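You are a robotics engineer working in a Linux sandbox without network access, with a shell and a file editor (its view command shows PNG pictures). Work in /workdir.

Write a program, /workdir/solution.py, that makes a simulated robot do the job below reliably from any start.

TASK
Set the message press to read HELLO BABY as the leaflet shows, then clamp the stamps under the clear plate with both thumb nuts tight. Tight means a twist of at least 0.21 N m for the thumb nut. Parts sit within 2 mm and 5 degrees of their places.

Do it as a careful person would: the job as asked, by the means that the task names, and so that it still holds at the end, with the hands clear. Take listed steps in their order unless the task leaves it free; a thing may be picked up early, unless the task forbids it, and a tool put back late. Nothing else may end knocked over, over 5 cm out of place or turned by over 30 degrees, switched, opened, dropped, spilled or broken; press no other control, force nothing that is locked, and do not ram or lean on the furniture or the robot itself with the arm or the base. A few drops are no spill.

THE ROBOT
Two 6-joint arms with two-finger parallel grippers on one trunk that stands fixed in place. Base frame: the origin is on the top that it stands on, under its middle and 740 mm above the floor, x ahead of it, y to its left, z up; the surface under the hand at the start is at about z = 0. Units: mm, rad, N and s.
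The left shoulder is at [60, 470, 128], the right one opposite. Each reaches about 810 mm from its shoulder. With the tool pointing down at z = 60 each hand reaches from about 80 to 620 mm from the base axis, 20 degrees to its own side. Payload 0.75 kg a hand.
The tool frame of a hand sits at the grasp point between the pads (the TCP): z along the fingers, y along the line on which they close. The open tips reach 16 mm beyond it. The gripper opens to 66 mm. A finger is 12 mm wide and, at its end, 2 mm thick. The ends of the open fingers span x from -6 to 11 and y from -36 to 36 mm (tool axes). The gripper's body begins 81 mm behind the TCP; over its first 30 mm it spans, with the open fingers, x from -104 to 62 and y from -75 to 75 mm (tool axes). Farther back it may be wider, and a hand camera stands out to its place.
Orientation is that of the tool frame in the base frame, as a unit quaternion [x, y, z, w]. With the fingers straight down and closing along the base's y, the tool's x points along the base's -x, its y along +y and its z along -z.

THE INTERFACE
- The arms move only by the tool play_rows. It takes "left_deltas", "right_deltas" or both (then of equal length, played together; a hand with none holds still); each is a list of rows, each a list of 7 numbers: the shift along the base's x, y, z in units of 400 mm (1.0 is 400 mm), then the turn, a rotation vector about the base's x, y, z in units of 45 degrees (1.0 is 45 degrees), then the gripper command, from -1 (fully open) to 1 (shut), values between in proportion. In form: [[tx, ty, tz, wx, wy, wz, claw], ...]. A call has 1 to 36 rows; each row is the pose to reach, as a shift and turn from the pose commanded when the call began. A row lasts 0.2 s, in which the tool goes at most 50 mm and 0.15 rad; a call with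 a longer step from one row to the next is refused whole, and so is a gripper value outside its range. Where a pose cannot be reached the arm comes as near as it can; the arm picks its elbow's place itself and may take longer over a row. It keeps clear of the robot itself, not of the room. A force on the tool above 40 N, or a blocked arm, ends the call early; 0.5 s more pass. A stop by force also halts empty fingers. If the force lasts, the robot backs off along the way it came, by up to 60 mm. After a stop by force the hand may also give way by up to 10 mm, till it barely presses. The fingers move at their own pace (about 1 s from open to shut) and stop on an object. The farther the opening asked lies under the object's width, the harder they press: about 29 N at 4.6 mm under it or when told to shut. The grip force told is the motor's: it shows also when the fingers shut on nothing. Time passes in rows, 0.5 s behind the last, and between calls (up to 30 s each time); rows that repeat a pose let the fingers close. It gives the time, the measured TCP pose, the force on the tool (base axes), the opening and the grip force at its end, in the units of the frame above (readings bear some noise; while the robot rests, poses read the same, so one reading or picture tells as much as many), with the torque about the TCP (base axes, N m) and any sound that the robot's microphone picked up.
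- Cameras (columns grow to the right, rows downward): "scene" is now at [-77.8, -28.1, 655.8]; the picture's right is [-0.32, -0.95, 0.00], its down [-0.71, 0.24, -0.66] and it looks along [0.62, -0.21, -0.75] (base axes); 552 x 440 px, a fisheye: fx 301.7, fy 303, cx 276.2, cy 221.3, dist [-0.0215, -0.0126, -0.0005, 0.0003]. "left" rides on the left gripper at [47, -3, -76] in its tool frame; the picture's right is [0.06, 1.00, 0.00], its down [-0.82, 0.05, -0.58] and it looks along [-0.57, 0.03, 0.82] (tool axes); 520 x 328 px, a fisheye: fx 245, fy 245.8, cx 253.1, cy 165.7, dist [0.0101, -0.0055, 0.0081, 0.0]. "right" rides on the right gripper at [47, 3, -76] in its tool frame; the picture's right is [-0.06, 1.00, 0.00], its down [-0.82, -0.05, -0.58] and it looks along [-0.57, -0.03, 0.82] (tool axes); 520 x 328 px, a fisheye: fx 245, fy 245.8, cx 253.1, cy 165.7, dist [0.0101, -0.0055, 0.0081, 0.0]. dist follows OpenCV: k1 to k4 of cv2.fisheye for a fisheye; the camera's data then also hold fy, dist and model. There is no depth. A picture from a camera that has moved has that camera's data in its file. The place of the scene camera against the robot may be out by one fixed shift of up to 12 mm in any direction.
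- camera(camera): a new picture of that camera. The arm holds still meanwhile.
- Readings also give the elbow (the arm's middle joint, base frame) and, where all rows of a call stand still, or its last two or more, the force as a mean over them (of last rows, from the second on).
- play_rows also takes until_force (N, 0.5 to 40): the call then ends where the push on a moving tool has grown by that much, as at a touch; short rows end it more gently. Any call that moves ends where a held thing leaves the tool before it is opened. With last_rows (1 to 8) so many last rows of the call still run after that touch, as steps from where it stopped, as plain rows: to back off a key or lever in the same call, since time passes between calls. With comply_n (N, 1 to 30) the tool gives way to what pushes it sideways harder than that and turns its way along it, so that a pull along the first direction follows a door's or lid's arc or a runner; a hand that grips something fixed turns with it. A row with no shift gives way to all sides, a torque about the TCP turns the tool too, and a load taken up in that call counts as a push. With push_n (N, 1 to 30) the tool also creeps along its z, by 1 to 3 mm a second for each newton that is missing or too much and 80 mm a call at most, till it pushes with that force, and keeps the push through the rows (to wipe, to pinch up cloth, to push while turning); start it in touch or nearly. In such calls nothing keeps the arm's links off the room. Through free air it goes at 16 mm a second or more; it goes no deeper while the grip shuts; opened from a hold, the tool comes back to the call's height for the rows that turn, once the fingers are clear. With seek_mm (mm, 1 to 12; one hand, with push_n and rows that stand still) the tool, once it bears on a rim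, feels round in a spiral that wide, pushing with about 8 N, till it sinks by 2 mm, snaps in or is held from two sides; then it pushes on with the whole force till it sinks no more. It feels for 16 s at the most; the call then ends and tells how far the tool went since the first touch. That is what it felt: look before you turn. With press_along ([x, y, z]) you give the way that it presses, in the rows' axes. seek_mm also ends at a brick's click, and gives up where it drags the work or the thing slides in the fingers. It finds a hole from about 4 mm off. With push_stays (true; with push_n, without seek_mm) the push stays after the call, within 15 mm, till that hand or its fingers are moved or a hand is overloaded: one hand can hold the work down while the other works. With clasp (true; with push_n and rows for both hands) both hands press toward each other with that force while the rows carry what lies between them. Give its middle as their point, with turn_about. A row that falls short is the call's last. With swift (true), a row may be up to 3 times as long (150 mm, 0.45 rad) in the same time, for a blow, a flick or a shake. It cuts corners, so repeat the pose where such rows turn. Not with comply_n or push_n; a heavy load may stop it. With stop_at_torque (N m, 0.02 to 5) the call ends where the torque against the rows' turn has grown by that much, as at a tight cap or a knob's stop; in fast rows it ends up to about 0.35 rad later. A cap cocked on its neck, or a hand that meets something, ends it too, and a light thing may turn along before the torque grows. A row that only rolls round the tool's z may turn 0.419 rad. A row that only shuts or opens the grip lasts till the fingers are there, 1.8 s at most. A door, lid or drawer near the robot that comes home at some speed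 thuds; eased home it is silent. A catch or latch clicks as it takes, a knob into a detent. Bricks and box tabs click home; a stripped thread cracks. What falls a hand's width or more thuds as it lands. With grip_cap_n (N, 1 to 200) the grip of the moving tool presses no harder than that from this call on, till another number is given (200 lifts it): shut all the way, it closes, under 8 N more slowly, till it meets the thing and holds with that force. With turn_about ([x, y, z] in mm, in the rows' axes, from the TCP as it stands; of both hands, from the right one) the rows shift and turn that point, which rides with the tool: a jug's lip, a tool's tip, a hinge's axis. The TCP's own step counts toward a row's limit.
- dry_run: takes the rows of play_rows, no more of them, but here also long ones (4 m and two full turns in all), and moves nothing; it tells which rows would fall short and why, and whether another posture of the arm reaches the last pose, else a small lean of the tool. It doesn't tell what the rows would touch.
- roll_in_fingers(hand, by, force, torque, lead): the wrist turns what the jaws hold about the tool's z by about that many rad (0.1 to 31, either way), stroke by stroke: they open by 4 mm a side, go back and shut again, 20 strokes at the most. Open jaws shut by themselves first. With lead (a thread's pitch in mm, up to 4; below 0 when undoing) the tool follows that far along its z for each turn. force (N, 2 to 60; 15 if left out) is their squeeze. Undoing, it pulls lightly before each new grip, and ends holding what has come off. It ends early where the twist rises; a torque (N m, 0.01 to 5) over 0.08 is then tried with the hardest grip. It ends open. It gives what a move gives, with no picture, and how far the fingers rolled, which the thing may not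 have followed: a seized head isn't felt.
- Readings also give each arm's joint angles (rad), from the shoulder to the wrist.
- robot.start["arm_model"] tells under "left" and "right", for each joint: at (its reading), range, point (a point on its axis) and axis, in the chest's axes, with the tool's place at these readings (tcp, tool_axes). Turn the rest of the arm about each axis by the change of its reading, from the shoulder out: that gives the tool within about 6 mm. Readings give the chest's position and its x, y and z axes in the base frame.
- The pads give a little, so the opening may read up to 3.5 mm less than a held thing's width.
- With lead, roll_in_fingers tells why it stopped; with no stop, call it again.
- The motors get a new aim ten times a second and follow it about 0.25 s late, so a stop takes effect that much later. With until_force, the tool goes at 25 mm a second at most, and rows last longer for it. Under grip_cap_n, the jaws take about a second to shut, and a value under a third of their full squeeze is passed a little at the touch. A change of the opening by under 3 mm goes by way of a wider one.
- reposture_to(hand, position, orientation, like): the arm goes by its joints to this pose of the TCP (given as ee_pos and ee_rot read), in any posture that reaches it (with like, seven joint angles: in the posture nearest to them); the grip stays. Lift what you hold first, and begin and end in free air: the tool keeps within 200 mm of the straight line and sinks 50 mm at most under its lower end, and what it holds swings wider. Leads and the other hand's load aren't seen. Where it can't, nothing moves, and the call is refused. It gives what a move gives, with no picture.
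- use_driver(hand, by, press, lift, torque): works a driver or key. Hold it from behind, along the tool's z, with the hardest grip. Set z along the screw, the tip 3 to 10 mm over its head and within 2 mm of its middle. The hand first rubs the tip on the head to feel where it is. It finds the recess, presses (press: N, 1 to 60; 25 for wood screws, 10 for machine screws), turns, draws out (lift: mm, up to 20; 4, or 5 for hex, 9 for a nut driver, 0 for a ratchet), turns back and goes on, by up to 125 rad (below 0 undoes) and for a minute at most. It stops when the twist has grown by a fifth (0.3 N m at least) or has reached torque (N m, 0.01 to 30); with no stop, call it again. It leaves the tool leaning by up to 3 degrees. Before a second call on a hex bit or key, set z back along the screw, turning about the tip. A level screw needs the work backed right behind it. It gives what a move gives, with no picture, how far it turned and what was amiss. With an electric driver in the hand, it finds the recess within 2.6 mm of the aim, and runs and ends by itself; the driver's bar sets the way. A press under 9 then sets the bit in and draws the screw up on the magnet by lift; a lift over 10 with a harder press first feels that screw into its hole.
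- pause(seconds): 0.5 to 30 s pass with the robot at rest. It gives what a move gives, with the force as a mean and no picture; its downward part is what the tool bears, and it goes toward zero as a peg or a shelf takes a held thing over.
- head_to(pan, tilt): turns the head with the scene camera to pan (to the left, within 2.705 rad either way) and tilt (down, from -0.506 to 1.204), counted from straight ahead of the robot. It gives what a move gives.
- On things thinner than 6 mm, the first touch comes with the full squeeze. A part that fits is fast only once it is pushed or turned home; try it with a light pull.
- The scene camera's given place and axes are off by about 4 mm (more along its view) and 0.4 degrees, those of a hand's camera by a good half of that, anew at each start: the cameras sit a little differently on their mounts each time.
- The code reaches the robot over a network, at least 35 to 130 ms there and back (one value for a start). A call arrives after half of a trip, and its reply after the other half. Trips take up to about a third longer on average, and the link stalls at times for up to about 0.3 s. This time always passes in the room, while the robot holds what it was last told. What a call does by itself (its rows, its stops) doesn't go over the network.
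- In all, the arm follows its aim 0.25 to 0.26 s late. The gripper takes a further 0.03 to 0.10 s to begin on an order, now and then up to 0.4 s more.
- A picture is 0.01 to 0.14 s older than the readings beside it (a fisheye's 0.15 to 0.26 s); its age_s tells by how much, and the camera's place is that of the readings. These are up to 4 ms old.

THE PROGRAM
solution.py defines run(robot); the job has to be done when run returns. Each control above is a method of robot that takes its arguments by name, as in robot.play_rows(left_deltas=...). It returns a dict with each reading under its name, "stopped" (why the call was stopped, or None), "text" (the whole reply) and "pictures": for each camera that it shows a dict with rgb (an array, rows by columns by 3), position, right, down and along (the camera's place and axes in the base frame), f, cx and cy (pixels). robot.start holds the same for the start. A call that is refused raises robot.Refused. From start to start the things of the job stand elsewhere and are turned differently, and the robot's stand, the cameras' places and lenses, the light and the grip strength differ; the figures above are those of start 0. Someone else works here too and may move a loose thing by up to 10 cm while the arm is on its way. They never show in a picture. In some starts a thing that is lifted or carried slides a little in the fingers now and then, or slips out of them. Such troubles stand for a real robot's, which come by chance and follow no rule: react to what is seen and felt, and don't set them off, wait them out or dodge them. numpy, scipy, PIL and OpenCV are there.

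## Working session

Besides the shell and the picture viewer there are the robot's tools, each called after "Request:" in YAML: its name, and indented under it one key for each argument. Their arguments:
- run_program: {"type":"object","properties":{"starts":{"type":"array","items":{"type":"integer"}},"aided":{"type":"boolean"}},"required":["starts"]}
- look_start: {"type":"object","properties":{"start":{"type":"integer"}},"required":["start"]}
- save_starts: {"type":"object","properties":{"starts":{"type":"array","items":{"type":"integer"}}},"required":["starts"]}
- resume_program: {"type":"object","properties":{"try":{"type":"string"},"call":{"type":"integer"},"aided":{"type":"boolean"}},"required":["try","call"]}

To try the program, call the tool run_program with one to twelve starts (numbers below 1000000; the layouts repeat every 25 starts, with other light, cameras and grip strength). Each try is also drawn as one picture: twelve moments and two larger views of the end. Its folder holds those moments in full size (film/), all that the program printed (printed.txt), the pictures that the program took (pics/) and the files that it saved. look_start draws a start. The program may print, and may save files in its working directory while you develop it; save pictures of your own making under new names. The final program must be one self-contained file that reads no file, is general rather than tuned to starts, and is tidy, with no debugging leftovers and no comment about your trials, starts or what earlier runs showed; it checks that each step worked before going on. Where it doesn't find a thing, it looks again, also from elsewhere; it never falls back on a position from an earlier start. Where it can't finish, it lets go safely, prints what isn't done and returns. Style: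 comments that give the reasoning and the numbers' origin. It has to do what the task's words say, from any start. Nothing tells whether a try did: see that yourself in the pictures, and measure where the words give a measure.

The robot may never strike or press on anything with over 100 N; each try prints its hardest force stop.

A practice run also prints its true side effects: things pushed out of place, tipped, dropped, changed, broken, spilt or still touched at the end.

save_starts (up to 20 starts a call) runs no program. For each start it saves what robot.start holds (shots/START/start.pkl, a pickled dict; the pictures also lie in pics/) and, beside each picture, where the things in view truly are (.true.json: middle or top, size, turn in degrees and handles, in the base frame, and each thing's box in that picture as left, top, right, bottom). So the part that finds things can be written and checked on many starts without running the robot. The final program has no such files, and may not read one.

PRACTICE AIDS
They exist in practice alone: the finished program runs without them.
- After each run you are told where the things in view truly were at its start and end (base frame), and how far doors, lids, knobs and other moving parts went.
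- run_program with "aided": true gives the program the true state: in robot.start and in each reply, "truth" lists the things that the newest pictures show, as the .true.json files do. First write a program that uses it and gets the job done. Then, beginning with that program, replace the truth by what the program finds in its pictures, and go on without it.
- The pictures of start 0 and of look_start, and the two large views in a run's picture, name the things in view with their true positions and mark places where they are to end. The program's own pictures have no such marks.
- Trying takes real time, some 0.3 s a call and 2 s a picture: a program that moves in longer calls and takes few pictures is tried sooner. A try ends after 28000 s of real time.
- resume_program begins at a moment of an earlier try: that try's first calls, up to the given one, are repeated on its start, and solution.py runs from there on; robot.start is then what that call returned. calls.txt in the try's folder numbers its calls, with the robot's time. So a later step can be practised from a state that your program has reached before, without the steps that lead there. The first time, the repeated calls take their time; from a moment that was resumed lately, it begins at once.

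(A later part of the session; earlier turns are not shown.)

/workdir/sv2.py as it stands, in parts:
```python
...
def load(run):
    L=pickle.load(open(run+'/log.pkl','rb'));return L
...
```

```bash
cd /workdir && cat src/f_survey.py src/h_calibrate.py
```

```text
# ------------------------------------------------------------------ the table, from the scene camera

CELL = 2.0                                  # mm a cell of the map; the picture resolves about as much
MAP = np.stack(np.meshgrid(np.arange(-200, 760, CELL), np.arange(-660, 660, CELL), indexing="ij"), axis=-1)

def tints(rgb, table):
    """Lightness, teal, pink and blue against the table's colour, as log ratios: free of light and colour cast."""
    red, green, blue = np.moveaxis(np.log((rgb + 8) / (table + 8)), -1, 0)
    return (red + green + blue) / 3, green - red, red + blue - 2 * green, blue - red


def matches(layer, parts, yaw):
    """The layer's weighted means over groups of rectangles (x0, x1, y0, y1), laid at each cell with this yaw."""
    reach = max(math.hypot(max(map(abs, r[:2])), max(map(abs, r[2:]))) for _, group in parts for r in group)
    steps = np.arange(-int(reach / CELL) - 1, int(reach / CELL) + 2) * CELL
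    x, y = np.moveaxis(np.stack(np.meshgrid(steps, steps, indexing="ij"), axis=-1) @ rot((0, 0, yaw))[:2, :2], -1, 0)
    kernel = np.zeros(x.shape, np.float32)
    for weight, group in parts:
        inside = np.any([(x > x0) & (x < x1) & (y > y0) & (y < y1) for x0, x1, y0, y1 in group], axis=0)
        kernel += weight * inside / inside.sum()
    return cv2.filter2D(layer.astype(np.float32), -1, kernel, borderType=cv2.BORDER_CONSTANT)


def best_match(layer, parts, yaws, bonus=0.0):
    """The best score of a pattern, and its pose."""
    best = (-np.inf, None)
    for yaw in np.asarray(yaws) * DEG:
        scores = matches(layer, parts, yaw) + bonus
        cell = np.unravel_index(scores.argmax(), scores.shape)
        best = max(best, (scores[cell], flat(*MAP[cell], 0, yaw)), key=lambda found: found[0])
    return best


def mirrored(*rectangles):
    return [(*sorted((a * x0, a * x1)), *sorted((b * y0, b * y1)))
            for x0, x1, y0, y1 in rectangles for a in (1, -1) for b in (1, -1)]


class Survey:
    """What one picture of the scene camera shows, read off maps of the table from straight above."""

    def __init__(self, picture, lift):
        self.view = View(picture)
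        self.view.pose = raised(self.view.pose, lift)
        middle = (np.abs(MAP[..., 0] - 230) < 230) & (np.abs(MAP[..., 1]) < 400)
        pixels = self.pixels(0)
        self.table = np.median(self.view.sample(self.view.rgb, pixels)[middle & self.view.shows(pixels)], axis=0)

    def pixels(self, height):
        return self.view.pixels(np.dstack([MAP, np.full(MAP.shape[:2], float(height))]))

    def maps(self, height):
        pixels = self.pixels(height)
        shown = self.view.shows(pixels)
        return [layer * shown for layer in tints(self.view.sample(self.view.rgb, pixels), self.table)]

    def teal(self, height):
        light, teal, _, _ = self.maps(height)
        return np.clip((teal - 0.08) / 0.1, 0, 1) * (light > -0.7)

    def cover(self, boxes):
        """From here on, what these boxes hide in the picture is left out."""
        mask = np.zeros(self.view.grey.shape, np.uint8)
        shares = np.array(list(itertools.product((-1, 1), np.linspace(-1, 1, 5), np.linspace(-1, 1, 5))))
        for middle, half in boxes:
            outline = self.view.pixels(apply(middle, shares * half))
            cv2.fillConvexPoly(mask, cv2.convexHull(outline.round().astype(np.int32)), 1)
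        self.view.covered = self.view.covered | (mask > 0)

    def press(self):
        """The press, by the four teal brackets round its grey deck."""
        parts = ((1, mirrored((44, 55, 76, 112), (24, 55, 100, 112))),
                 (-1, mirrored((0, 41, 0, 97), (0, 60, 0, 70), (0, 18, 0, 118))))
        score, p = best_match(self.teal(20), parts, range(-45, 46, 3))
        if score < 0.25:
            return None
        guess = inverse(self.view.pose) @ p
        fit = self.view.fit(press_lines(inverse(guess)[:3, 3]), guess, spread((3, 3, 8), (1e-4, 1e-4, 0.03)), (2, 2, 2))
        return self.view.pose @ fit.pose

    def trays(self):
        """The trays are the large teal patches: 104 x 148 mm, less their pockets."""
        count, labels, stats, _ = cv2.connectedComponentsWithStats((self.teal(12) > 0.5).astype(np.uint8))
        found = []
        for label in range(1, count):
            if 7000 < stats[label, cv2.CC_STAT_AREA] * CELL ** 2 < 30000:
                middle, size, angle = cv2.minAreaRect(MAP[labels == label].astype(np.float32))
                found.append(box(flat(*middle, 0, angle * DEG), (-size[0] / 2, -size[1] / 2, 0),
                                 (size[0] / 2, size[1] / 2, 12)))
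        return found

    def leaflet(self):
        """The leaflet's lower edge: a step to lighter and bluer paper, 420 mm long, with print behind it."""
        light, _, _, blue = self.maps(0)
        # Dark places, as the parked hands, are no paper.
        usable = ndimage.minimum_filter(self.view.shows(self.pixels(0)) & (light > -0.8), 7, mode="constant")
        step = sum(np.clip((np.roll(layer, -3, axis=0) - np.roll(layer, 3, axis=0)) / 0.05, -1, 1) / 2
                   for layer in (light, blue))
        grain = np.clip(np.abs(light - cv2.GaussianBlur(light, (0, 0), 3)) / 0.04 - 0.3, 0, 1)
        printed = matches(grain * usable, ((1, [(30, 110, -170, 170)]), (-1, [(-40, -15, -170, 170)])), 0)
        parts = ((1, [(-4, 4, -210, 210)]), (-0.5, [(-4, 4, -294, -214), (-4, 4, 214, 294)]))
        score, p = best_match(step * usable, parts, np.arange(-30, 30.1, 1.5), np.minimum(printed, 0.4))
        return p if score > 0.95 else None

    def plate(self):
        """On the table the plate looks dark, with a teal knob in its middle."""
        dark = np.clip((-self.maps(2)[0] - 0.2) / 0.3, 0, 1)
        knob = matches(self.teal(28), ((1, [(-9, 9, -9, 9)]),), 0)
        parts = ((1, mirrored((0, 38, 30, 98))), (-1, mirrored((42, 54, 0, 110), (0, 54, 102, 114))))
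        score, p = best_match(dark, parts, range(0, 180, 4), 0.5 * knob)
        return p if score > 0.9 else None

    def small_things(self):
        """(strength, kind, pose) of each pink patch: a nut is vivid, a stamp faint but for its letter."""
        light, _, pink, _ = self.maps(17)
        pink = cv2.GaussianBlur(pink * (light > -0.9), (0, 0), 0.8)
        vivid = cv2.GaussianBlur(np.clip(pink, 0, 0.6), (0, 0), 3)
        faint = np.clip(pink, 0, 0.2)
        # Whatever is wider than 60 mm is light or floor, not a thing.
        faint -= cv2.morphologyEx(cv2.GaussianBlur(faint, (0, 0), 2), cv2.MORPH_OPEN, np.ones((30, 30), np.uint8))
        faint = cv2.GaussianBlur(faint, (0, 0), 3.5)
        found = []
        for kind, layer, least, width in (("nut", vivid, 0.33, 26), ("stamp", faint, 0.02, 22)):
            peaks = (layer == ndimage.maximum_filter(layer, 9)) & (layer > least)
            for strength, place in sorted(zip(layer[peaks], map(tuple, MAP[peaks])), reverse=True):
                if all(apart(flat(*place), p) > width for _, _, p in found):
                    found.append((float(strength), kind, flat(*place)))
        return found


# ------------------------------------------------------------------ learning where an arm truly is

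def seat_camera(arm):
    """The camera sits a few mm off its given place; the fingers in its first picture tell by how much."""
    view = View(arm.robot.start["pictures"][arm.name])
    fit = view.fit(finger_lines(arm.opening), inverse(arm.mount), spread(2.5, 0.004), (12, 8, 4, 2, 2))
    arm.mount = inverse(fit.pose)


def bracket_search(view, guess, doubt, seed):
    """Random search, with this covariance, for the pose that puts the press's four brackets on teal."""
    teal = np.log((view.rgb[..., 1] + 8) / (view.rgb[..., 0] + 8))
    teal = np.clip((teal - np.percentile(teal[~view.covered], 35)) / 0.1 - 1, 0, 1) * (view.grey > 45) * ~view.covered
    on = [(50, y, 18) for y in (80, 88, 96, 106)] + [(x, 106, 18) for x in (27, 34, 42)]
    off = [(36, 84, 20), (28, 92, 20), (50, 60, 18), (8, 106, 18), (68, 90, 8), (68, 115, 8), (40, 126, 8)]
    points = np.vstack([np.array(on + off) * (a, b, 1) for a in (1, -1) for b in (1, -1)])
    weights = np.tile([1] * len(on) + [-1] * len(off), 4)
    random, best, root = np.random.default_rng(seed), np.zeros(6), np.linalg.cholesky(doubt)
    for narrowing, blur in ((1.2, 4), (0.7, 3), (0.4, 2.5), (0.25, 2), (0.15, 1.5), (0.1, 1.5)):
        draws = best + random.standard_normal((3000, 6)) * narrowing
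        draws[0] = best
        errors = draws @ root.T
        pixels = view.project(apply(guess, points + np.cross(errors[:, None, 3:], points) + errors[:, None, :3]))
        found = view.sample(cv2.GaussianBlur(teal.astype(np.float32), (0, 0), blur), pixels) * view.shows(pixels)
        best = draws[np.argmax(found @ weights - 0.15 * (draws ** 2).sum(axis=1))]
    return guess @ from_twist(root @ best)


class Calibration:
    """Least squares for an arm's joint errors and for its base's place on the map, from fits of the press."""

    # The wrist's offsets make up most of the 2 to 6 degrees that the tool may be off; the gives come from its weight.
    USUAL = np.array([0, 0, 0, 0, 0, 0, 0.004, -0.003, -0.015, -0.003, 0, 0, 0])
    WIDTHS = np.array([0.018, 0.015, 0.015, 0.06, 0.04, 0.06, 0.005, 0.005, 0.005, 0.005, 7, 7, 0.01])
    SCATTER = np.linalg.inv(spread(0.7, 0.004))     # what the joints' steps and friction add to each fit's error

    def __init__(self, arm, press):
        self.arm, self.press, self.sightings = arm, press, []
        self.values, self.doubt = self.USUAL, np.eye(13)
        self.set(self.values)

    def set(self, values):
        self.arm.errors = values[:10]
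        self.arm.base = self.press @ flat(values[10], values[11], 0, values[12]) @ inverse(self.press)

    def miss(self, values, q, seen):
        """How far the press, as seen from the camera at q, lies from where these values would have it."""
        self.set(values)
        return to_twist(inverse(self.arm.pose_at(q) @ self.arm.mount @ seen) @ self.press)

    def misses(self, values):
        parts = [(values - self.USUAL) / self.WIDTHS]
        for q, fit in self.sightings:
            scatter = 4 * np.linalg.inv(fit.information + 1e-6 * np.eye(6)) + self.SCATTER
            miss = np.linalg.solve(np.linalg.cholesky(scatter), self.miss(values, q, fit.pose))
            parts.append(miss / (1 + miss @ miss / 40) ** 0.25)
        return np.concatenate(parts)

    def slopes(self, function):
        steps = np.array([function(self.values + 0.01 * step) for step in np.diag(self.WIDTHS)])
        return (steps - function(self.values)).T / 0.01

    def add(self, view):
        """Finds the press in a picture, as far off as the values are still in doubt, and learns from it."""
        guess = inverse(view.pose) @ self.press
        slopes = self.slopes(lambda values: self.miss(values, self.arm.q, guess))
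        doubt = slopes @ self.doubt @ slopes.T + 6 * self.SCATTER
        for seed in range(4):
            start = bracket_search(view, guess, doubt, seed)
            fit = view.fit(press_lines(inverse(start)[:3, 3]), guess, np.linalg.inv(4 * doubt), (8, 4, 2, 2), start=start)
            note("calibrate", self.arm.name, seed, fit.quality, fit.count, to_twist(inverse(guess) @ fit.pose))  # DEV
            if fit.quality > 0.55 and fit.count > 80:
                self.sightings.append((self.arm.q, fit))
                break
        for _ in range(6):
            slopes = self.slopes(self.misses)
            self.doubt = np.linalg.inv(slopes.T @ slopes)
            self.values = self.values - self.doubt @ slopes.T @ self.misses(self.values) * self.WIDTHS
        self.set(self.values)


def calibrate(arm, press, boxes):
    """Looks at the press with the hand turned and leaning in several ways, till five pictures fit well."""
    calibration, side = Calibration(arm, press), math.copysign(1, arm.shoulder[1])
    for yaw, lean, depth in ((-80, 0, 135), (-170, 0, 110), (-110, 15, 100), (-40, 22, 100), (20, -10, 85),
                             (-135, 15, 130), (60, 10, 110), (-90, 0, 150), (0, 20, 140)):
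        space = Space(arm, boxes)
        p = space.viewpoint(apply(press, (0, 10 * side, DECK)), depth, [side * yaw], (lean, lean + 14, lean + 28))
        if p is not None and len(calibration.sightings) < 5:
            space.travel(p, FULL_OPENING)
            calibration.add(arm.look())
    note("errors", arm.errors * 1e3, arm.base[:2, 3], arm.friction * 1e3)  # DEV
    if len(calibration.sightings) < 3:
        raise Trouble(f"the {arm.name} hand's camera does not find the press")
```

```bash
cd /workdir && cat src/i_find.py src/j_job.py x_main.py devrun.py vw.py
```

```text
# ------------------------------------------------------------------ things in a hand's picture (poses on the map)

GRAIN = 0.5         # mm a pixel of a straightened patch


def straightened(view, p, half):
    """The picture's part on the plane z = 0 of p, out to half either way; x runs down the rows."""
    steps = np.arange(-half, half + GRAIN / 2, GRAIN)
    pixels = view.pixels(apply(p, np.stack(np.meshgrid(steps, steps, [0.0], indexing="ij"), axis=-1)[:, :, 0]))
    return view.sample(view.rgb, pixels), view.shows(pixels)


def inked(view, p, half):
    """Ink is a narrow line that is darker, above all in green, than what lies on both sides of it."""
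    rgb, shown = straightened(view, p, half)
    red, green, blue = np.moveaxis(np.log(rgb + 8), -1, 0)
    dark = cv2.morphologyEx(green, cv2.MORPH_BLACKHAT, np.ones((9, 9), np.uint8))
    pink = cv2.GaussianBlur(red + blue - 2 * green, (0, 0), 1.5)
    return np.clip(dark, 0, 0.7) * np.clip((pink - np.median(pink[shown])) / 0.15 + 0.2, 0, 1) * shown if shown.any() else 0 * dark


@functools.cache
def letter_patch(letter, degrees):
    patch = np.zeros((8 * 49, 8 * 49), np.uint8)
    for stroke in strokes(letter):
        points = (stroke @ rot((0, 0, degrees * DEG)).T)[:, 1::-1] / GRAIN * 8 + 195.5
        cv2.polylines(patch, [points.round().astype(np.int32)], False, 255, 27)
    return cv2.GaussianBlur(cv2.resize(patch, (49, 49), interpolation=cv2.INTER_AREA).astype(np.float32), (0, 0), 1)


def best_letter(view, face, reach, turns):
    """(likeness, letter, pose of the face) of the letter that is most like the ink within reach of face."""
    ink, best = inked(view, face, 12 + reach), (0.0, None, face)
    # A faint noise floor keeps blank patches from matching by chance.
    ink = (ink + 0.02 * (np.indices(ink.shape).sum(axis=0) % 2)).astype(np.float32)
    steps = np.arange(-reach, reach + GRAIN / 2, GRAIN)
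    for letter, degrees in itertools.product(LETTERS, turns):
        scores = cv2.matchTemplate(ink, letter_patch(letter, degrees), cv2.TM_CCOEFF_NORMED)
        row, col = np.unravel_index(scores.argmax(), scores.shape)
        if scores[row, col] > best[0]:
            best = (float(scores[row, col]), letter, face @ flat(steps[row], steps[col], 0, degrees * DEG))
    return best


def fit_stamp(view, guess, letter, prior, reaches=(6, 2, 2)):
    """Fits a stamp, with the prior's axes in the middle of its head. Gives its pose and the fit's quality."""
    middle = HEAD[0]
    samples = placed(inverse(middle), stamp_lines(letter, tilt_of(guess) > 0.6))
    fit = view.fit(samples, inverse(view.pose) @ guess @ middle, prior, reaches, moved(inverse(middle), [HEAD, FOOT]))
    return view.pose @ fit.pose @ inverse(middle), fit.quality


def fit_askew(view, guess, letter, tight, loose):
    """Fits a stamp with a tight prior on its lean, and with a loose one, which has to do clearly better.

    Seen from straight above, the faint lower edges fold onto the strong upper ones; that proves nothing.
    """
    plain, askew = fit_stamp(view, guess, letter, tight), fit_stamp(view, guess, letter, loose, (8, 4, 2, 2))
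    leans = np.linalg.norm(rotvec(inverse(plain[0]) @ askew[0])) > 6 * DEG
    return askew if leans and askew[1] > plain[1] + 0.06 and face_shown(view, askew[0]) < math.cos(14 * DEG) else plain


def face_shown(view, p):
    """The cosine of the angle under which the camera sees a stamp's face."""
    return float(unit(view.pose[:3, 3] - apply(p, (0, 0, FACE))) @ p[:3, 2])


def read_face(view, p):
    """(likeness, letter, pose) from the face of a stamp whose head has been fitted either way round."""
    likeness, letter, face = best_letter(view, p @ pose((0, 0, FACE)), 1.5, (0, 180))
    return likeness, letter, p if face[:3, 0] @ p[:3, 0] > 0 else p @ flat(0, 0, 0, math.pi)


def find_upright(view, place, reach):
    """(pose, letter) of a stamp that shows its letter within reach of place, or None."""
    likeness, letter, face = best_letter(view, flat(*place[:2], place[2] + FACE), reach, range(0, 360, 8))
    if likeness < 0.5:
        return None
    p = face @ pose((0, 0, -FACE))
    for _ in range(2):
        # It may stand askew on the edge of something.
        p, quality = fit_askew(view, p, letter, *(spread((3, 3, 4), (lean, lean, 0.1)) for lean in (0.015, 0.2)))
        before = letter
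        likeness, letter, p = read_face(view, p)
        note("  upright", before, letter, likeness, quality, tilt_of(p) / DEG)  # DEV
        if letter == before and likeness > 0.7 and quality > 0.45:
            return p, letter
    return None


def pink_middle(view, place, reach, least):
    """The middle of the patch nearest to place that is pinker than its surroundings by least, or None."""
    half = reach + 30
    rgb, shown = straightened(view, pose(place), half)
    red, green, blue = np.moveaxis(np.log(cv2.GaussianBlur(rgb, (0, 0), 2) + 8), -1, 0)
    pink = red + blue - 2 * green
    if not shown.any():
        return None
    pink = np.clip(pink - np.median(pink[shown & (pink > np.percentile(pink[shown], 40))]), 0, 2 * least) * shown
    pink = cv2.GaussianBlur(pink, (0, 0), 7 / GRAIN)
    offsets = np.moveaxis(np.indices(pink.shape), 0, -1) * GRAIN - half
    peaks = offsets[(pink == ndimage.maximum_filter(pink, 21)) & (pink > 0.6 * least)]
    peaks = [peak for peak in peaks if np.hypot(*peak) < reach]
    return place + (*min(peaks, key=np.linalg.norm), 0) if peaks else None


def resting(p, body, floor):
    """The pose, raised or lowered till the body's lowest corner is on the floor."""
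    return raised(p, floor - corners(moved(p, body))[:, 2].min())


def find_tipped(view, place, reach):
    """(pose, letter or None) of a stamp that lies on a side or on its face near place, or None."""
    middle = pink_middle(view, place + 18 * UP, reach, 0.04)
    if middle is None:
        return None
    found = []
    for tip, yaws in (((90, 0, 0), 360), ((0, 90, 0), 360), ((180, 0, 0), 180)):
        for yaw in range(0, yaws, 15):
            p = flat(*middle[:2], 0, yaw * DEG) @ pose(axes=rot(np.array(tip) * DEG)) @ pose((0, 0, -12))
            p = resting(p, [HEAD, FOOT], place[2])
            prior = spread(4, np.where(np.abs(p[2, :3]) > 0.5, 0.12, 0.015))
            p, quality = fit_stamp(view, p, None, prior, (7, 2))
            found.append((quality, p, prior))
    ranked = []
    for _, p, prior in sorted(found, key=lambda item: -item[0])[:8]:
        p, quality = fit_stamp(view, p, None, prior, (2, 2))
        likeness, letter, turned = read_face(view, p) if face_shown(view, p) > 0.25 else (0.4, None, p)
        # A face in view has to show a letter.
        ranked.append((quality + 0.4 * (likeness - 0.4), turned, letter if likeness > 0.7 else None))
    ranked.sort(key=lambda item: -item[0])
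    note("  tipped", [(round(s, 2), l, np.round(p[:3, 2], 1).tolist()) for s, p, l in ranked[:4]])  # DEV
    return ranked[0][1:] if ranked[0][0] > 0.45 else None


def fit_round(view, guess, model, prior, reaches=(6, 2, 2), start=None):
    """Fits a nut or the plate, whose outlines depend on where the camera is. Gives the pose and the quality."""
    guess, start = (None if p is None else inverse(view.pose) @ p for p in (guess, start))
    fit = view.fit(model(inverse(guess if start is None else start)[:3, 3]), guess, prior, reaches, start=start)
    return view.pose @ fit.pose, fit.quality


def find_nut(view, place, reach):
    middle = pink_middle(view, place + 12 * UP, reach, 0.3)
    if middle is None:
        return None
    p, quality = max((fit_round(view, flat(*middle[:2], place[2], yaw * DEG), nut_lines, spread(3, (0.015, 0.015, 0.15)),
                                (8, 4, 2, 2)) for yaw in (0, 15, 30)), key=lambda found: found[1])
    note("  nut", quality)  # DEV
    return p if quality > 0.55 else None


def find_plate(view, guess):
    p, quality = fit_round(view, guess, plate_lines, spread((7, 7, 4), (0.015, 0.015, 0.05)), (18, 8, 4, 2, 2))
    note("  plate", quality)  # DEV
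    return p if quality > 0.55 else None


# ------------------------------------------------------------------ the job

class Thing:
    """A loose thing. Till a hand's camera has measured it, only its place is known, to about 10 mm."""

    def __init__(self, kind, p, strength=1.0):
        self.kind, self.pose, self.strength = kind, p, strength
        self.letter, self.measured, self.looks, self.placed = None, False, 0, False

    def boxes(self):
        if self.kind == "plate":
            return moved(self.pose, [SHEET, KNOB])
        if not self.measured:
            return [box(self.pose, (-19, -19, 0), (19, 19, 28))] if self.strength > 0.035 else []
        return moved(self.pose, [HEAD, FOOT] if self.kind == "stamp" else column(np.eye(4), 14, 0, 15))


class Job:
    def __init__(self, robot):
        self.robot = robot
        self.arms = [Arm(robot, name) for name in ("left", "right")]
        self.things, self.fixed, self.paper = [], [], []
        self.press, self.lift, self.active = None, 0.0, None

    def boxes(self, *without):
        return self.fixed + [b for thing in self.things if thing not in without for b in thing.boxes()]

    def park(self, arm):
        """Beside the table's middle, out of the scene camera's view of it and of the other arm's way."""
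        Space(arm, self.boxes()).travel(pose(arm.shoulder + (230, 0, 100)) @ hand_down(), FULL_OPENING)

    def use(self, arm):
        """One arm works at a time."""
        if self.active not in (None, arm):
            self.park(self.active)
        self.active = arm

    def overview(self, pan):
        self.use(None)
        self.robot.head_to(pan=pan, tilt=1.2 - abs(pan) / 4)
        return self.robot.camera(camera="scene")["pictures"]["scene"]

    def masked(self, picture):
        survey = Survey(picture, self.lift)
        survey.cover(press_boxes(self.press) + self.paper)
        for arm in self.arms:
            survey.cover(moved(arm.base, MAST + base_boxes(arm.link.shoulder)))
        return survey

    def find_fixtures(self):
        for arm in self.arms:
            seat_camera(arm)
            self.park(arm)
        for pan in (0.0, 0.45, -0.45):
            picture = self.overview(pan)
            press = Survey(picture, 0).press()
            if press is not None:
                break
        else:
            raise Trouble("the press is not in view")
        # The press's size in the picture tells the error of the camera's height.
        self.press, self.lift = flat(*press[:2, 3], 0, yaw_of(press)), -press[2, 3]
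        self.fixed = press_boxes(self.press)
        leaflet = self.masked(picture).leaflet()
        if leaflet is not None:
            self.paper = [leaflet_box(leaflet, 1, 12)]
            self.fixed.append(leaflet_box(leaflet @ flat(-4, 0), 150, 8))
        survey = self.masked(picture)
        self.fixed += survey.trays()
        self.take_stock(survey)

    def take_stock(self, survey):
        found = [x for x in survey.small_things() if min(apart(x[2], pose(a.shoulder)) for a in self.arms) < 720
                 and abs(x[2][1, 3]) < 550 and x[2][0, 3] > -140]
        self.things = [Thing(kind, p, strength) for strength, kind, p in found]
        plate = survey.plate()
        if plate is not None:
            self.things.append(Thing("plate", plate))


def run(robot):
    R,_,save=devrun.install(globals(),robot);job=None
    try:
        job=Job(R);job.find_fixtures();tags=[];R.extra_=dict(tags=tags)
        for arm in job.arms:
            job.use(arm);calibrate(arm,job.press,job.boxes())
            other=[a for a in job.arms if a is not arm][0]
            todo=[t for t in job.things if t.strength>.035 and apart(t.pose,pose(arm.shoulder))<apart(t.pose,pose(other.shoulder))]
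            while todo:
                t=min(todo,key=lambda t:apart(t.pose,arm.pose));todo.remove(t)
                sp=Space(arm,job.boxes());p=sp.viewpoint(t.pose[:3,3]+(0,0,15),85)
                if p is None: note('no viewpoint',t.kind,t.pose[:2,3]);continue
                sp.travel(p);arm.look();tags.append((len(R.views)-1,t.kind,t.pose));note('looked',t.kind,t.pose[:2,3],tilt_of(p)/DEG)
        job.use(None)
    finally: save(job)
"""dev: logging wrappers; the lines marked DEV in src are dropped from the final file"""
import os; os.environ['OMP_NUM_THREADS']=os.environ['OPENBLAS_NUM_THREADS']='1'
import sys,pickle,traceback,time,numpy as np
np.set_printoptions(linewidth=220,suppress=True,precision=2)
class Log:
    def __init__(s,robot): s._r=robot; s.start=robot.start; s.Refused=robot.Refused; s.log=[('start',{},robot.start)]; s.views=[]; s.t=0
    def __getattr__(s,n):
        f=getattr(s._r,n)
        def g(**k):
            r=f(**k); s.log.append((n,k,r)); s.t=r.get('t',s.t); return r
        return g
def install(G,robot):
    R=Log(robot);out=open('notes.txt','w')
    def note(*a):
        a=[x*[1,1,1,1e3,1e3,1e3] if isinstance(x,np.ndarray) and x.shape==(6,) and np.abs(x[3:]).max()<1.6 else round(float(x),2) if isinstance(x,(float,np.floating)) else x for x in a]
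        print('[c%d v%d t%d]'%(len(R.log)-1,len(R.views)-1,R.t),*a,file=out,flush=True)
    G['note']=note
    look=G['Arm'].look
    def look2(s):
        v=look(s);R.views.append(dict(call=len(R.log)-1,arm=s.name,pose=v.pose,mount=s.mount,opening=s.opening,q=s.q,base=s.base,errors=s.errors));return v
    G['Arm'].look=look2
    def save(job=None):
        pickle.dump(R.log,open('log.pkl','wb'));pickle.dump(dict(views=R.views,press=getattr(job,'press',None),fixed=getattr(job,'fixed',None),**getattr(R,'extra_',{}) if 'extra_' in R.__dict__ else {}),open('views.pkl','wb'))
    return R,note,save
"""dev: rebuild the Views of a run"""
import os; os.environ['OMP_NUM_THREADS']='1'
from core import *; import core,pickle,sys
from mont import mont
np.set_printoptions(linewidth=220,suppress=True,precision=2)
core.note=lambda *a:None
class Fake:
    def __init__(s,st): s.start=st
class Run:
    def __init__(s,d):
        s.L=pickle.load(open(f'runs/{d}/log.pkl','rb'));s.D=pickle.load(open(f'runs/{d}/views.pkl','rb'));s.press=s.D['press'];s.n=len(s.D['views'])
    def arm(s,i):
        d=s.D['views'][i];a=Arm(Fake(s.L[0][2]),d['arm']);a.mount,a.q,a.base,a.errors=d['mount'],d['q'],d['base'],d['errors'];return a
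    def view(s,i):
        d=s.D['views'][i];v=View(s.L[d['call']][2]['pictures'][d['arm']]);v.pose=d['pose'];s.arm(i).mask_fingers(v,d['opening']);return v
    def truth(s):
        T={}
        for n,k,r in s.L:
            for t in r.get('truth',[]): T[(t['name'],tuple(t['centre']))]=t
        return list(T.values())
def draw(v,samples_list=(),crop=None,s=1,label=None):
    im=np.clip(v.rgb[...,::-1],0,255).astype(np.uint8);x0=y0=0
    if crop is not None:
        c,r=crop;x0,y0=int(c[0])-r,int(c[1])-r;im=cv2.copyMakeBorder(im,400,400,400,400,0)[y0+400:y0+400+2*r,x0+400:x0+400+2*r]
    im=cv2.resize(im,None,fx=s,fy=s,interpolation=cv2.INTER_CUBIC)
    for pts,col in samples_list:
        for u in v.project(pts[:,:3]): cv2.circle(im,(int((u[0]-x0+.5)*s),int((u[1]-y0+.5)*s)),1,col,-1)
    if label: cv2.putText(im,label,(3,14),0,.45,(0,0,255),1)
    return im
if __name__=='__main__':
    R=Run(sys.argv[1]);sc=float(sys.argv[2]);cols=int(sys.argv[3])
    mont([draw(R.view(int(i)),s=sc,label=i) for i in sys.argv[4:]],'v/a.png',1,cols)
```

```bash
cd /workdir; cat top.py lst.py; cat x_old10.py | head -150
```

```text
from core import *; import pickle,json
def shot(s): return pickle.load(open(f'/workdir/shots/{s}/start.pkl','rb'))
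def things(s):
    T={}
    for c in ['scene','left','right']:
        for t in json.load(open(f'/workdir/shots/{s}/pics/000_{c}.true.json'))['things']: T[(t['name'],tuple(t['centre']))]=t
    return list(T.values())
def top(v,z=0,res=3):
    x,y=np.meshgrid(np.arange(800,-150,-res),np.arange(600,-600,-res),indexing='ij')
    u=v.pixels(np.stack([x,y,x*0+z],-1).astype(float));return v.sample(v.rgb,u)*v.shows(u)[...,None]
if __name__=='__main__':
    from mont import mont
    mont([top(View(shot(s)['pictures']['scene']))[...,::-1].astype(np.uint8) for s in (1,2,4,5,6,8,9,10,12,13,17,20)],'v/a.png',1,4)
    for s in range(40):
        T=things(s);L=[t for t in T if t['name']=='leaflet'];P=[t for t in T if 'press' in t['name']]
        if L and P: print(s,P[0]['centre'][:2],np.array(L[0]['centre'][:2])-P[0]['centre'][:2],L[0]['yaw'],L[0]['size'])
import json,sys,pickle
for s in map(int,sys.argv[1:]):
    T={}
    for c in ['scene','left','right']:
        for t in json.load(open(f'shots/{s}/pics/000_{c}.true.json'))['things']:
            T[(t['name'],tuple(t['centre']))]=t
    st=pickle.load(open(f'shots/{s}/start.pkl','rb'))
    print('==',s,st['head pan, tilt'],st['pictures']['scene']['position'],st['chest position'])
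    print('  '+'; '.join(f"{t['name'].replace('letter ','').replace(' stamp','')} {int(t['centre'][0])},{int(t['centre'][1])},{int(t['centre'][2])} y{int(t['yaw'])}"+(f" TILT{t['tilt']}" if t['tilt'] else '') for k,t in sorted(T.items())))
import os; os.environ['OMP_NUM_THREADS']=os.environ['OPENBLAS_NUM_THREADS']='1'
import sys,pickle; sys.path.insert(0,'/workdir')
from exp2 import *
def which0(robot):
    for s in range(40):
        if np.allclose(pickle.load(open(f'/workdir/shots/{s}/start.pkl','rb'))['pictures']['right']['position'],robot.start['pictures']['right']['position'],atol=.3): return s
def extra(r): return [l for l in r['text'].split('\n') if not l.startswith(('left','right','chest','head','t:'))]
def raw(arm,twists,rest=3,**k):
    rows=[[*map(float,np.array(t[:3])/400),*map(float,np.array(t[3:])/(45*DEG)),1-2*arm.asked/66] for t in twists]
    arm.reply=arm.robot.play_rows(**{arm.name+'_deltas':rows+rows[-1:]*rest},**k)
    t=twists[-1];arm.aim=pose(arm.aim[:3,3]+t[:3],rot(t[3:])@arm.aim[:3,:3])

def tilt_trials(arm,t,letter,press,slot,trials):
    P=tpose(t,11)
    turn=best_turn(arm,[lambda k:grasp(P,9,k),lambda k:grasp(press,9,k)],(0,180))
    G=grasp(P,9,turn);swing(arm,raised(G,110));arm.go(raised(G,25),opening=44)
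    v=arm.look();f=find_stamp(v,P,letter);print('stamp',f.quality,(v.pose@f.pose)[:3,3]);P=v.pose@f.pose
    G=grasp(P,8,turn);arm.go(G);arm.grip(0);arm.go(raised(G,60))
    H0=H=inverse(G)@P
    def inhand(v):
        f=v.fit(stamp_lines(letter),inverse(arm.mount)@H0,spread((1,1,2),(.02,.06,.02)),own=[HEAD]);return arm.mount@f.pose
    H=inhand(arm.look())
    seat=lambda Pr:Pr@flat(*POCKETS[slot],SEAT)
    swing(arm,raised(seat(press)@inverse(H),70));Pr=press
    def measure(tag):
        v=arm.look();H=inhand(v);Pr,f=fitpress(arm,v,press,moved(inverse(arm.mount)@H,[HEAD]))
        e=to_twist(inverse(seat(Pr))@arm.pose@H);print('  ',tag,round(f.quality,2),e*M,(to_twist(inverse(H0)@H)*M)[[1,2,3]],arm.reply[arm.name+'_ft_force']);return H,Pr,e
    rs=np.random.default_rng(slot)
    sx,sy=np.sign(arm.link.shoulder[:2]-seat(press)[:2,3])
    for k in range(trials):
        miss=pose((*rs.uniform(-1.2,1.2,2),0))
        def at(tilt,off,depth): return seat(Pr)@miss@pose((sx*(13.2-.8*off),sy*(11.4-off),11-depth),rot(tilt*DEG*np.array([-sy,sx,0])))@pose((-13*sx,-11*sy,-5))@inverse(H)
        arm.go(at(9,2,-30));arm.go(at(9,2,-18));v=arm.look();H=inhand(v);Pr,f=fitpress(arm,v,press,moved(inverse(arm.mount)@H,[HEAD]));print('trial',k,miss[:2,3],round(f.quality,2))
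        arm.go(at(9,2,2.3),touching=True)
        if k%3==0: v=arm.look();h=inhand(v);p,f=fitpress(arm,v,press,moved(inverse(arm.mount)@h,[HEAD]));print('   corner',(apply(inverse(seat(p))@arm.pose@h,(13*sx,11*sy,5))-(13.2*sx,11.4*sy,11))*(-sx,-sy,-1))
        arm.go(at(9,-3.5,3),touching=True,pace=.1)
        if k%3==0: v=arm.look();h=inhand(v);p,f=fitpress(arm,v,press,moved(inverse(arm.mount)@h,[HEAD]));print('   corner',(apply(inverse(seat(p))@arm.pose@h,(13*sx,11*sy,5))-(13.2*sx,11.4*sy,11))*(-sx,-sy,-1))
        arm.go(at(4.5,-3.5,5),at(0,-2.5,6.5),touching=True,pace=.3);arm.go(at(0,.3,6.5),touching=True)
        measure('end')
        if k<trials-1: arm.go(at(0,.3,-10),touching=True)
    arm.grip(33);arm.go(raised(arm.pose,30));v=arm.look();Pr,f=fitpress(arm,v,press);g=inverse(v.pose)@seat(Pr);f=v.fit(stamp_lines(letter),g,spread(3,.05),own=[HEAD]);print('released',f.quality,to_twist(inverse(g)@f.pose)*M);arm.go(raised(arm.pose,70))
def spin(arm,to,step=.4,**k):
    d=(to-arm.q[5]);n=int(abs(d)/step)+1;z=arm.aim[:3,2]*arm.link.hand
    raw(arm,[np.r_[0,0,0,z*d*(i+1)/n] for i in range(n)],rest=2,**k);arm.q=arm.q.copy();arm.q[5]=to
def nut2(arm,t,press,stud,trials,cap):
    P=flat(*t['centre'][:2],0,np.radians(t['yaw']));gr=lambda P,k:P@tool((0,0,5),k)@pose((0,0,-TIPS[2]))
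    k0=best_turn(arm,[lambda k:gr(P,k)],range(0,360,45))
    swing(arm,raised(gr(P,k0),100));arm.go(raised(gr(P,k0),30),opening=46)
    P=fit_thing(arm.look(),P,nut_lines,15,lambda l:l[...,0]-l[...,1]>.4,spread(3,(.015,.015,.08)))
    G=gr(P,k0);arm.go(G);arm.grip(0);show(arm,'nut');arm.go(raised(G,100));H=inverse(G)@P
    def inhand(v):
        g=inverse(arm.mount)@H;f=v.fit(nut_lines(inverse(g)[:3,3]),g,spread(1.5,(.04,.04,.1)));return arm.mount@f.pose
    H=inhand(arm.look())
    top=lambda Pr:Pr@flat(*STUDS[stud],49)@tool((0,0,0),90)@pose(axes=H[:3,:3])@inverse(H)
    swing(arm,raised(top(press),60));Pr=press;rs=np.random.default_rng(1)
    def measure(tag):
        v=arm.look();h=inhand(v);p,f=fitpress(arm,v,press,moved(inverse(arm.mount)@h,[NUT]));N=inverse(p@flat(*STUDS[stud]))@arm.pose@h
        print('  ',tag,N[:3,3],N[:2,2]*1e3,'in hand',h[:3,3],arm.reply[arm.name+'_ft_force']);return h,p,N[2,3]
    for k in range(trials+4):
        arm.go(raised(top(Pr),25));arm.go(raised(top(Pr),14));H,Pr,z=measure('hover')
        miss=pose((*rs.uniform(-1,1,2)*(k<trials),0));T=miss@top(Pr)
        arm.go(raised(T,-2.5),touching=True);_,_,z=measure('down %s'%miss[:2,3])
        if z>47.6:
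            a=np.arange(1,31)*math.pi/5
            raw(arm,[np.r_[r*math.cos(x),r*math.sin(x),0,0,0,0] for x,r in zip(a,1.5+a/a[-1]*4)]+[np.zeros(6)],rest=1);_,_,z=measure('spiral')
        if z<47.6 and k>=trials: break
        arm.go(raised(T,8),touching=True)
    arm.go(raised(T,-5.5),touching=True);measure('seat')
    s=arm.link.hand
    def state(tag):
        r=arm.reply;h=arm.name;print(tag,'t',r['t'],'roll',r[h+'_joint angles'][6],'p',arm.pose_at(arm.reading())[:3,3],'F',r[h+'_ft_force'],'M',r[h+'_moment'],'w',r[h+'_grip_width'],r[h+'_finger_force'],extra(r))
    for i in range(11):
        spin(arm,s*2.9);state('turned %d'%i)
        if arm.reply[arm.name+'_moment'][2]>.3 or arm.opening<20: break
        arm.grip(38);arm.q=arm.reading();arm.q[5]=s*2.9;arm.aim0=arm.aim
        spin(arm,-s*2.9);v=arm.look();g=inverse(arm.mount)@H
        f=max([v.fit(nut_lines(inverse(g@flat(0,0,0,a*DEG))[:3,3]),g@flat(0,0,0,a*DEG),spread(3,(.04,.04,.1)),(10,4,2,2)) for a in(0,15,30)],key=lambda f:f.quality);h=arm.mount@f.pose
        p,_=fitpress(arm,v,press,moved(f.pose,[NUT]));N=inverse(p@flat(*STUDS[stud]))@arm.pose@h;print('   nut',round(f.quality,2),N[:3,3],round(yaw_of(N)/DEG%45),'in hand',h[:3,3])
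        if f.quality<.5: break
        raw(arm,[np.r_[arm.pose[:3,:3]@(h[:3,3]-(0,0,21.5))*.6,0,0,0]],rest=1)
        arm.grip(0,grip_cap_n=cap)
    arm.grip(38);spin(arm,0);arm.look();arm.grip(0,grip_cap_n=200)
    for i in range(14):
        spin(arm,arm.q[5]+s*.02);state('tight')
        if arm.reply[arm.name+'_moment'][2]>.55: break
    arm.grip(40);arm.look();raw(arm,[np.array([0,0,30,0,0,0]),np.array([0,0,60,0,0,0])]);arm.look()
def mast(arm,R):
    for T in(tool((200,-150,100),0,0),tool((170,-130,60),-140,40),tool((70,-200,80),90,-40)):
        if arm.joints_for(T) is None: print('no');continue
        swing(arm,T);arm.look()
    for yaw in(0,90,180,-90):
      for a,b in(((200,-12,25),(20,-12,25)),((0,-200,25),(0,-20,25)),((-60,-200,25),(-60,-20,25)),((250,-470,25),(100,-470,25))):
        T=tool(a,yaw)
        if arm.joints_for(raised(T,100)) is None: print('no',yaw,a);continue
        swing(arm,raised(T,100));d=np.array(b)-a
        rows=[[*map(float,(d*i/18-(0,0,100))/400),0,0,0,-1] for i in range(19)]
        print(yaw,a,b,[l for l in R.dry_run(right_deltas=rows)['text'].split('\n')])
    swing(arm,tool((300,-470,230),0))
    for pan,tilt in((0,.75),(.5,1.1),(-.5,1.1)):
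        print(extra(R.head_to(pan=pan,tilt=tilt)));R.camera(camera='scene')
def run(robot):
    R=Log(robot);S=int(os.getcwd().split('start')[-1])
    try:
        A={h:Arm(R,h) for h in('left','right')};P0=tpose(truth(robot,'press frame')[0],28)
        A['left'].go(tool((300,470,230),20));arm=A['right']
        if S==7: return mast(arm,R)
        if S in(3,103):
            arm.go(tool((300,-470,230),-20));arm=A['left'];press=calibrate(arm,P0)
            return tilt_trials(arm,[t for t in truth(robot,'letter b') if t['centre'][1]>0][0],'B',press,5,12)
        press=calibrate(arm,P0)
        if S in(28,128): return tilt_trials(arm,truth(robot,'letter h')[0],'H',press,2,12)
        arm.go(tool((330,-380,200),-20));arm=A['left'];press2=calibrate(arm,P0)
        plate(arm,truth(robot,'clamp plate')[0],press2);swing(arm,tool((330,380,200),20))
        nut2(A['right'],min(truth(robot,'thumb nut'),key=lambda t:t['centre'][0]),press,1,4,8 if S==53 else 14)
    finally: R.save()
```

View /workdir/start0/pics/000_scene.png

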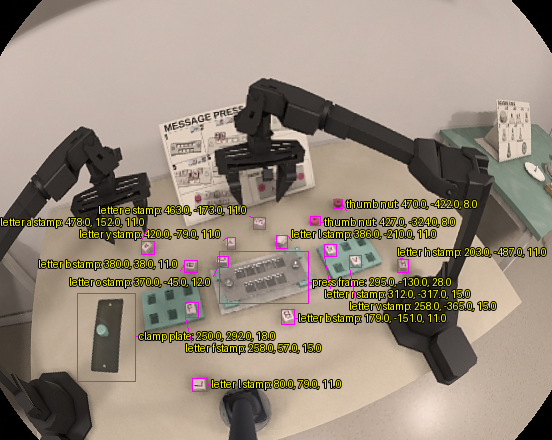

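```bash
cd /workdir && python lst.py 0 3 5 8 9 10 12 17 | cut -c1-900; python - <<'E'
import json
T=json.load(open('/workdir/shots/3/pics/000_scene.true.json'))
print([ (k,v) for k,v in T.items() if k!='things'])
for t in T['things'][:30]:
    if t['tilt'] or 'nut' in t['name'] or 'plate' in t['name'] or 'tray' in t['name']: print(t)
E
ls runs
```

```text
== 0 [-0.33, 0.852] [-77.8 -28.1 655.8] [-0.1, -0.1, 128.1]
  clamp plate 250,292,18 y-10; a 478,152,11 y36; b 179,-151,11 y93; b 380,38,11 y-23; e 463,-173,11 y138; f 258,57,15 y-90; h 203,-487,11 y-114; l 80,79,11 y-13; l 386,-210,11 y56 TILT90; o 370,-45,12 y-19 TILT13; r 312,-317,15 y-90; v 258,-365,15 y-90; y 420,-79,11 y75; press frame 295,-130,28 y-90; thumb nut 427,-324,8 y-52; thumb nut 470,-422,8 y123
== 3 [-0.115, 0.883] [-75.8  -9.8 653.1] [-0.0, 0.1, 128.0]
  clamp plate 451,362,18 y121; a 61,302,11 y-178; b 334,189,11 y134; b 420,-216,11 y134; e 420,71,11 y131; f 208,207,15 y-90; h 424,-121,11 y-29; l 224,-371,11 y-122; l 365,52,11 y-81; o 86,134,11 y86; r 262,-167,15 y-90; v 208,-215,15 y-90; y 244,166,11 y-4 TILT90; press frame 245,20,28 y-90; thumb nut 80,-174,8 y144; thumb nut 311,-299,8 y5
== 5 [0.143, 1.201] [-99.9   8.6 629.8] [0.0, 0.0, 128.0]
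  clamp plate 316,184,18 y-90; leaflet 547,15,133 y-91; a 316,-51,11 y61; b 1,284,11 y-5; b 3,-177,11 y-25; e 307,-234,11 y175; f 158,207,15 y-90; h 405,-90,11 y-39; l 201,-122,11 y120; l 294,345,11 y98; o 119,344,11 y42; r 212,-167,15 y-90; y 249,399,11 y118; press frame 195,20,28 y-90; thumb nut 79,-16,8 y-171; thumb nut 287,-175,8 y-142
== 8 [-0.302, 1.14] [-97.1 -19.5 633.7] [-0.2, 0.1, 128.1]
  clamp plate 396,185,18 y-90; leaflet 568,-149,133 y-96; a 133,143,11 y-67; b 342,-235,11 y-78; b 376,34,11 y-67; e 136,-274,11 y-125; f 208,107,15 y-90; h 137,-337,11 y-93; l 41,-220,11 y59; l 54,84,11 y-152; o 15,157,11 y27; r 262,-267,15 y-90; y 342,2,11 y140 TILT90; press frame 245,-80,28 y-90; thumb nut 273,-428,8 y151; thumb nut 393,-407,8 y-101
== 9 [0.29, 0.728] [-70.1  26.8 667.1] [0.0, 0.0, 128.0]
  clamp plate 368,312,18 y-58; leaflet 588,26,133 y-95; a 327,-3,11 y59; b 24,211,11 y-158; b 346,-118,11 y127; e 420,70,11 y134; f 208,157,15 y-90; h 386,-309,11 y99; l 376,-44,11 y104; l 410,-132,11 y116; o 126,341,11 y73; r 262,-217,15 y-90; y 342,72,11 y22 TILT90; press frame 245,-30,28 y-90; thumb nut 357,-208,8 y-90; thumb nut 485,-241,8 y135
== 10 [0.037, 0.955] [-80.    3.  647.2] [-0.1, -0.0, 127.9]
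  clamp plate 409,35,18 y-108; a 345,-188,11 y-126; b 117,183,11 y-124; b 424,-471,11 y-145; e 346,-383,11 y31; f 208,57,15 y-90; h 340,-307,11 y72; l 181,13,11 y-55 TILT90; l 422,-259,11 y43; o 122,-84,11 y154; r 262,-317,15 y-90; v 208,-365,15 y-90; y 284,257,11 y-166; press frame 245,-130,28 y-90; thumb nut 114,-285,8 y-78; thumb nut 477,-360,8 y68
== 12 [-0.51, 1.201] [-107.   -29.5  629.9] [0.0, 0.0, 128.0]
  clamp plate 398,196,18 y98; leaflet 632,-55,133 y-89; a 400,-218,11 y158; b 169,235,11 y3; b 179,-326,11 y-171; e 372,-454,11 y6; f 258,57,15 y-90; h 387,-346,11 y67; l 326,-272,11 y-58; l 440,59,11 y-95; o 258,105,15 y-90; r 312,-317,15 y-90; y 148,95,11 y122; press frame 295,-130,28 y-90; thumb nut 122,-150,8 y91; thumb nut 450,-43,8 y-74
== 17 [0.34, 1.201] [-102.8   20.3  629.8] [0.0, -0.1, 128.0]
  clamp plate 367,294,18 y-90; leaflet 568,-3,133 y-89; a 383,-19,11 y54; b 56,-169,11 y-118; b 419,132,11 y147; e 431,22,11 y-30; h 75,-295,11 y129; l 162,253,11 y-56; l 367,-139,11 y-164; o 218,155,12 y142 TILT17; r 262,-167,15 y-90; v 208,-215,15 y-90; y 75,98,11 y113; press frame 245,20,28 y-90; thumb nut 309,-158,8 y59; thumb nut 423,-290,8 y-161
[('time_s', 0.0)]
{'name': 'letter y stamp', 'centre': [244.0, 166.0, 11.0], 'size': [22.0, 26.0, 22.0], 'yaw': -4.0, 'tilt': 90, 'foot_top_z': [0.0, 22.0], 'box': [185, 288, 197, 302]}
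{'name': 'clamp plate', 'centre': [451.0, 362.0, 18.0], 'size': [198.0, 78.0, 35.0], 'yaw': 121.0, 'tilt': 0, 'foot_top_z': [0.0, 35.0], 'box': [102, 211, 165, 263]}
{'name': 'thumb nut', 'centre': [80.0, -174.0, 8.0], 'size': [28.0, 28.0, 15.0], 'yaw': 144.0, 'tilt': 0, 'foot_top_z': [0.0, 15.0], 'box': [340, 339, 354, 353]}
{'name': 'thumb nut', 'centre': [311.0, -299.0, 8.0], 'size': [28.0, 28.0, 15.0], 'yaw': 5.0, 'tilt': 0, 'foot_top_z': [0.0, 15.0], 'box': [367, 247, 378, 258]}
002_start1
004_start0
005_start4
005_start6
006_start3
007_start7
008_start28
008_start3
009_start28
009_start3
009_start53
010_start28
010_start3
010_start53
010_start7
010_start78
011_start0
011_start1
011_start2
011_start3
011_start4
011_start5
011_start6
011_start7
011_start8
012_start0
012_start10
012_start12
012_start17
012_start5
012_start9
```

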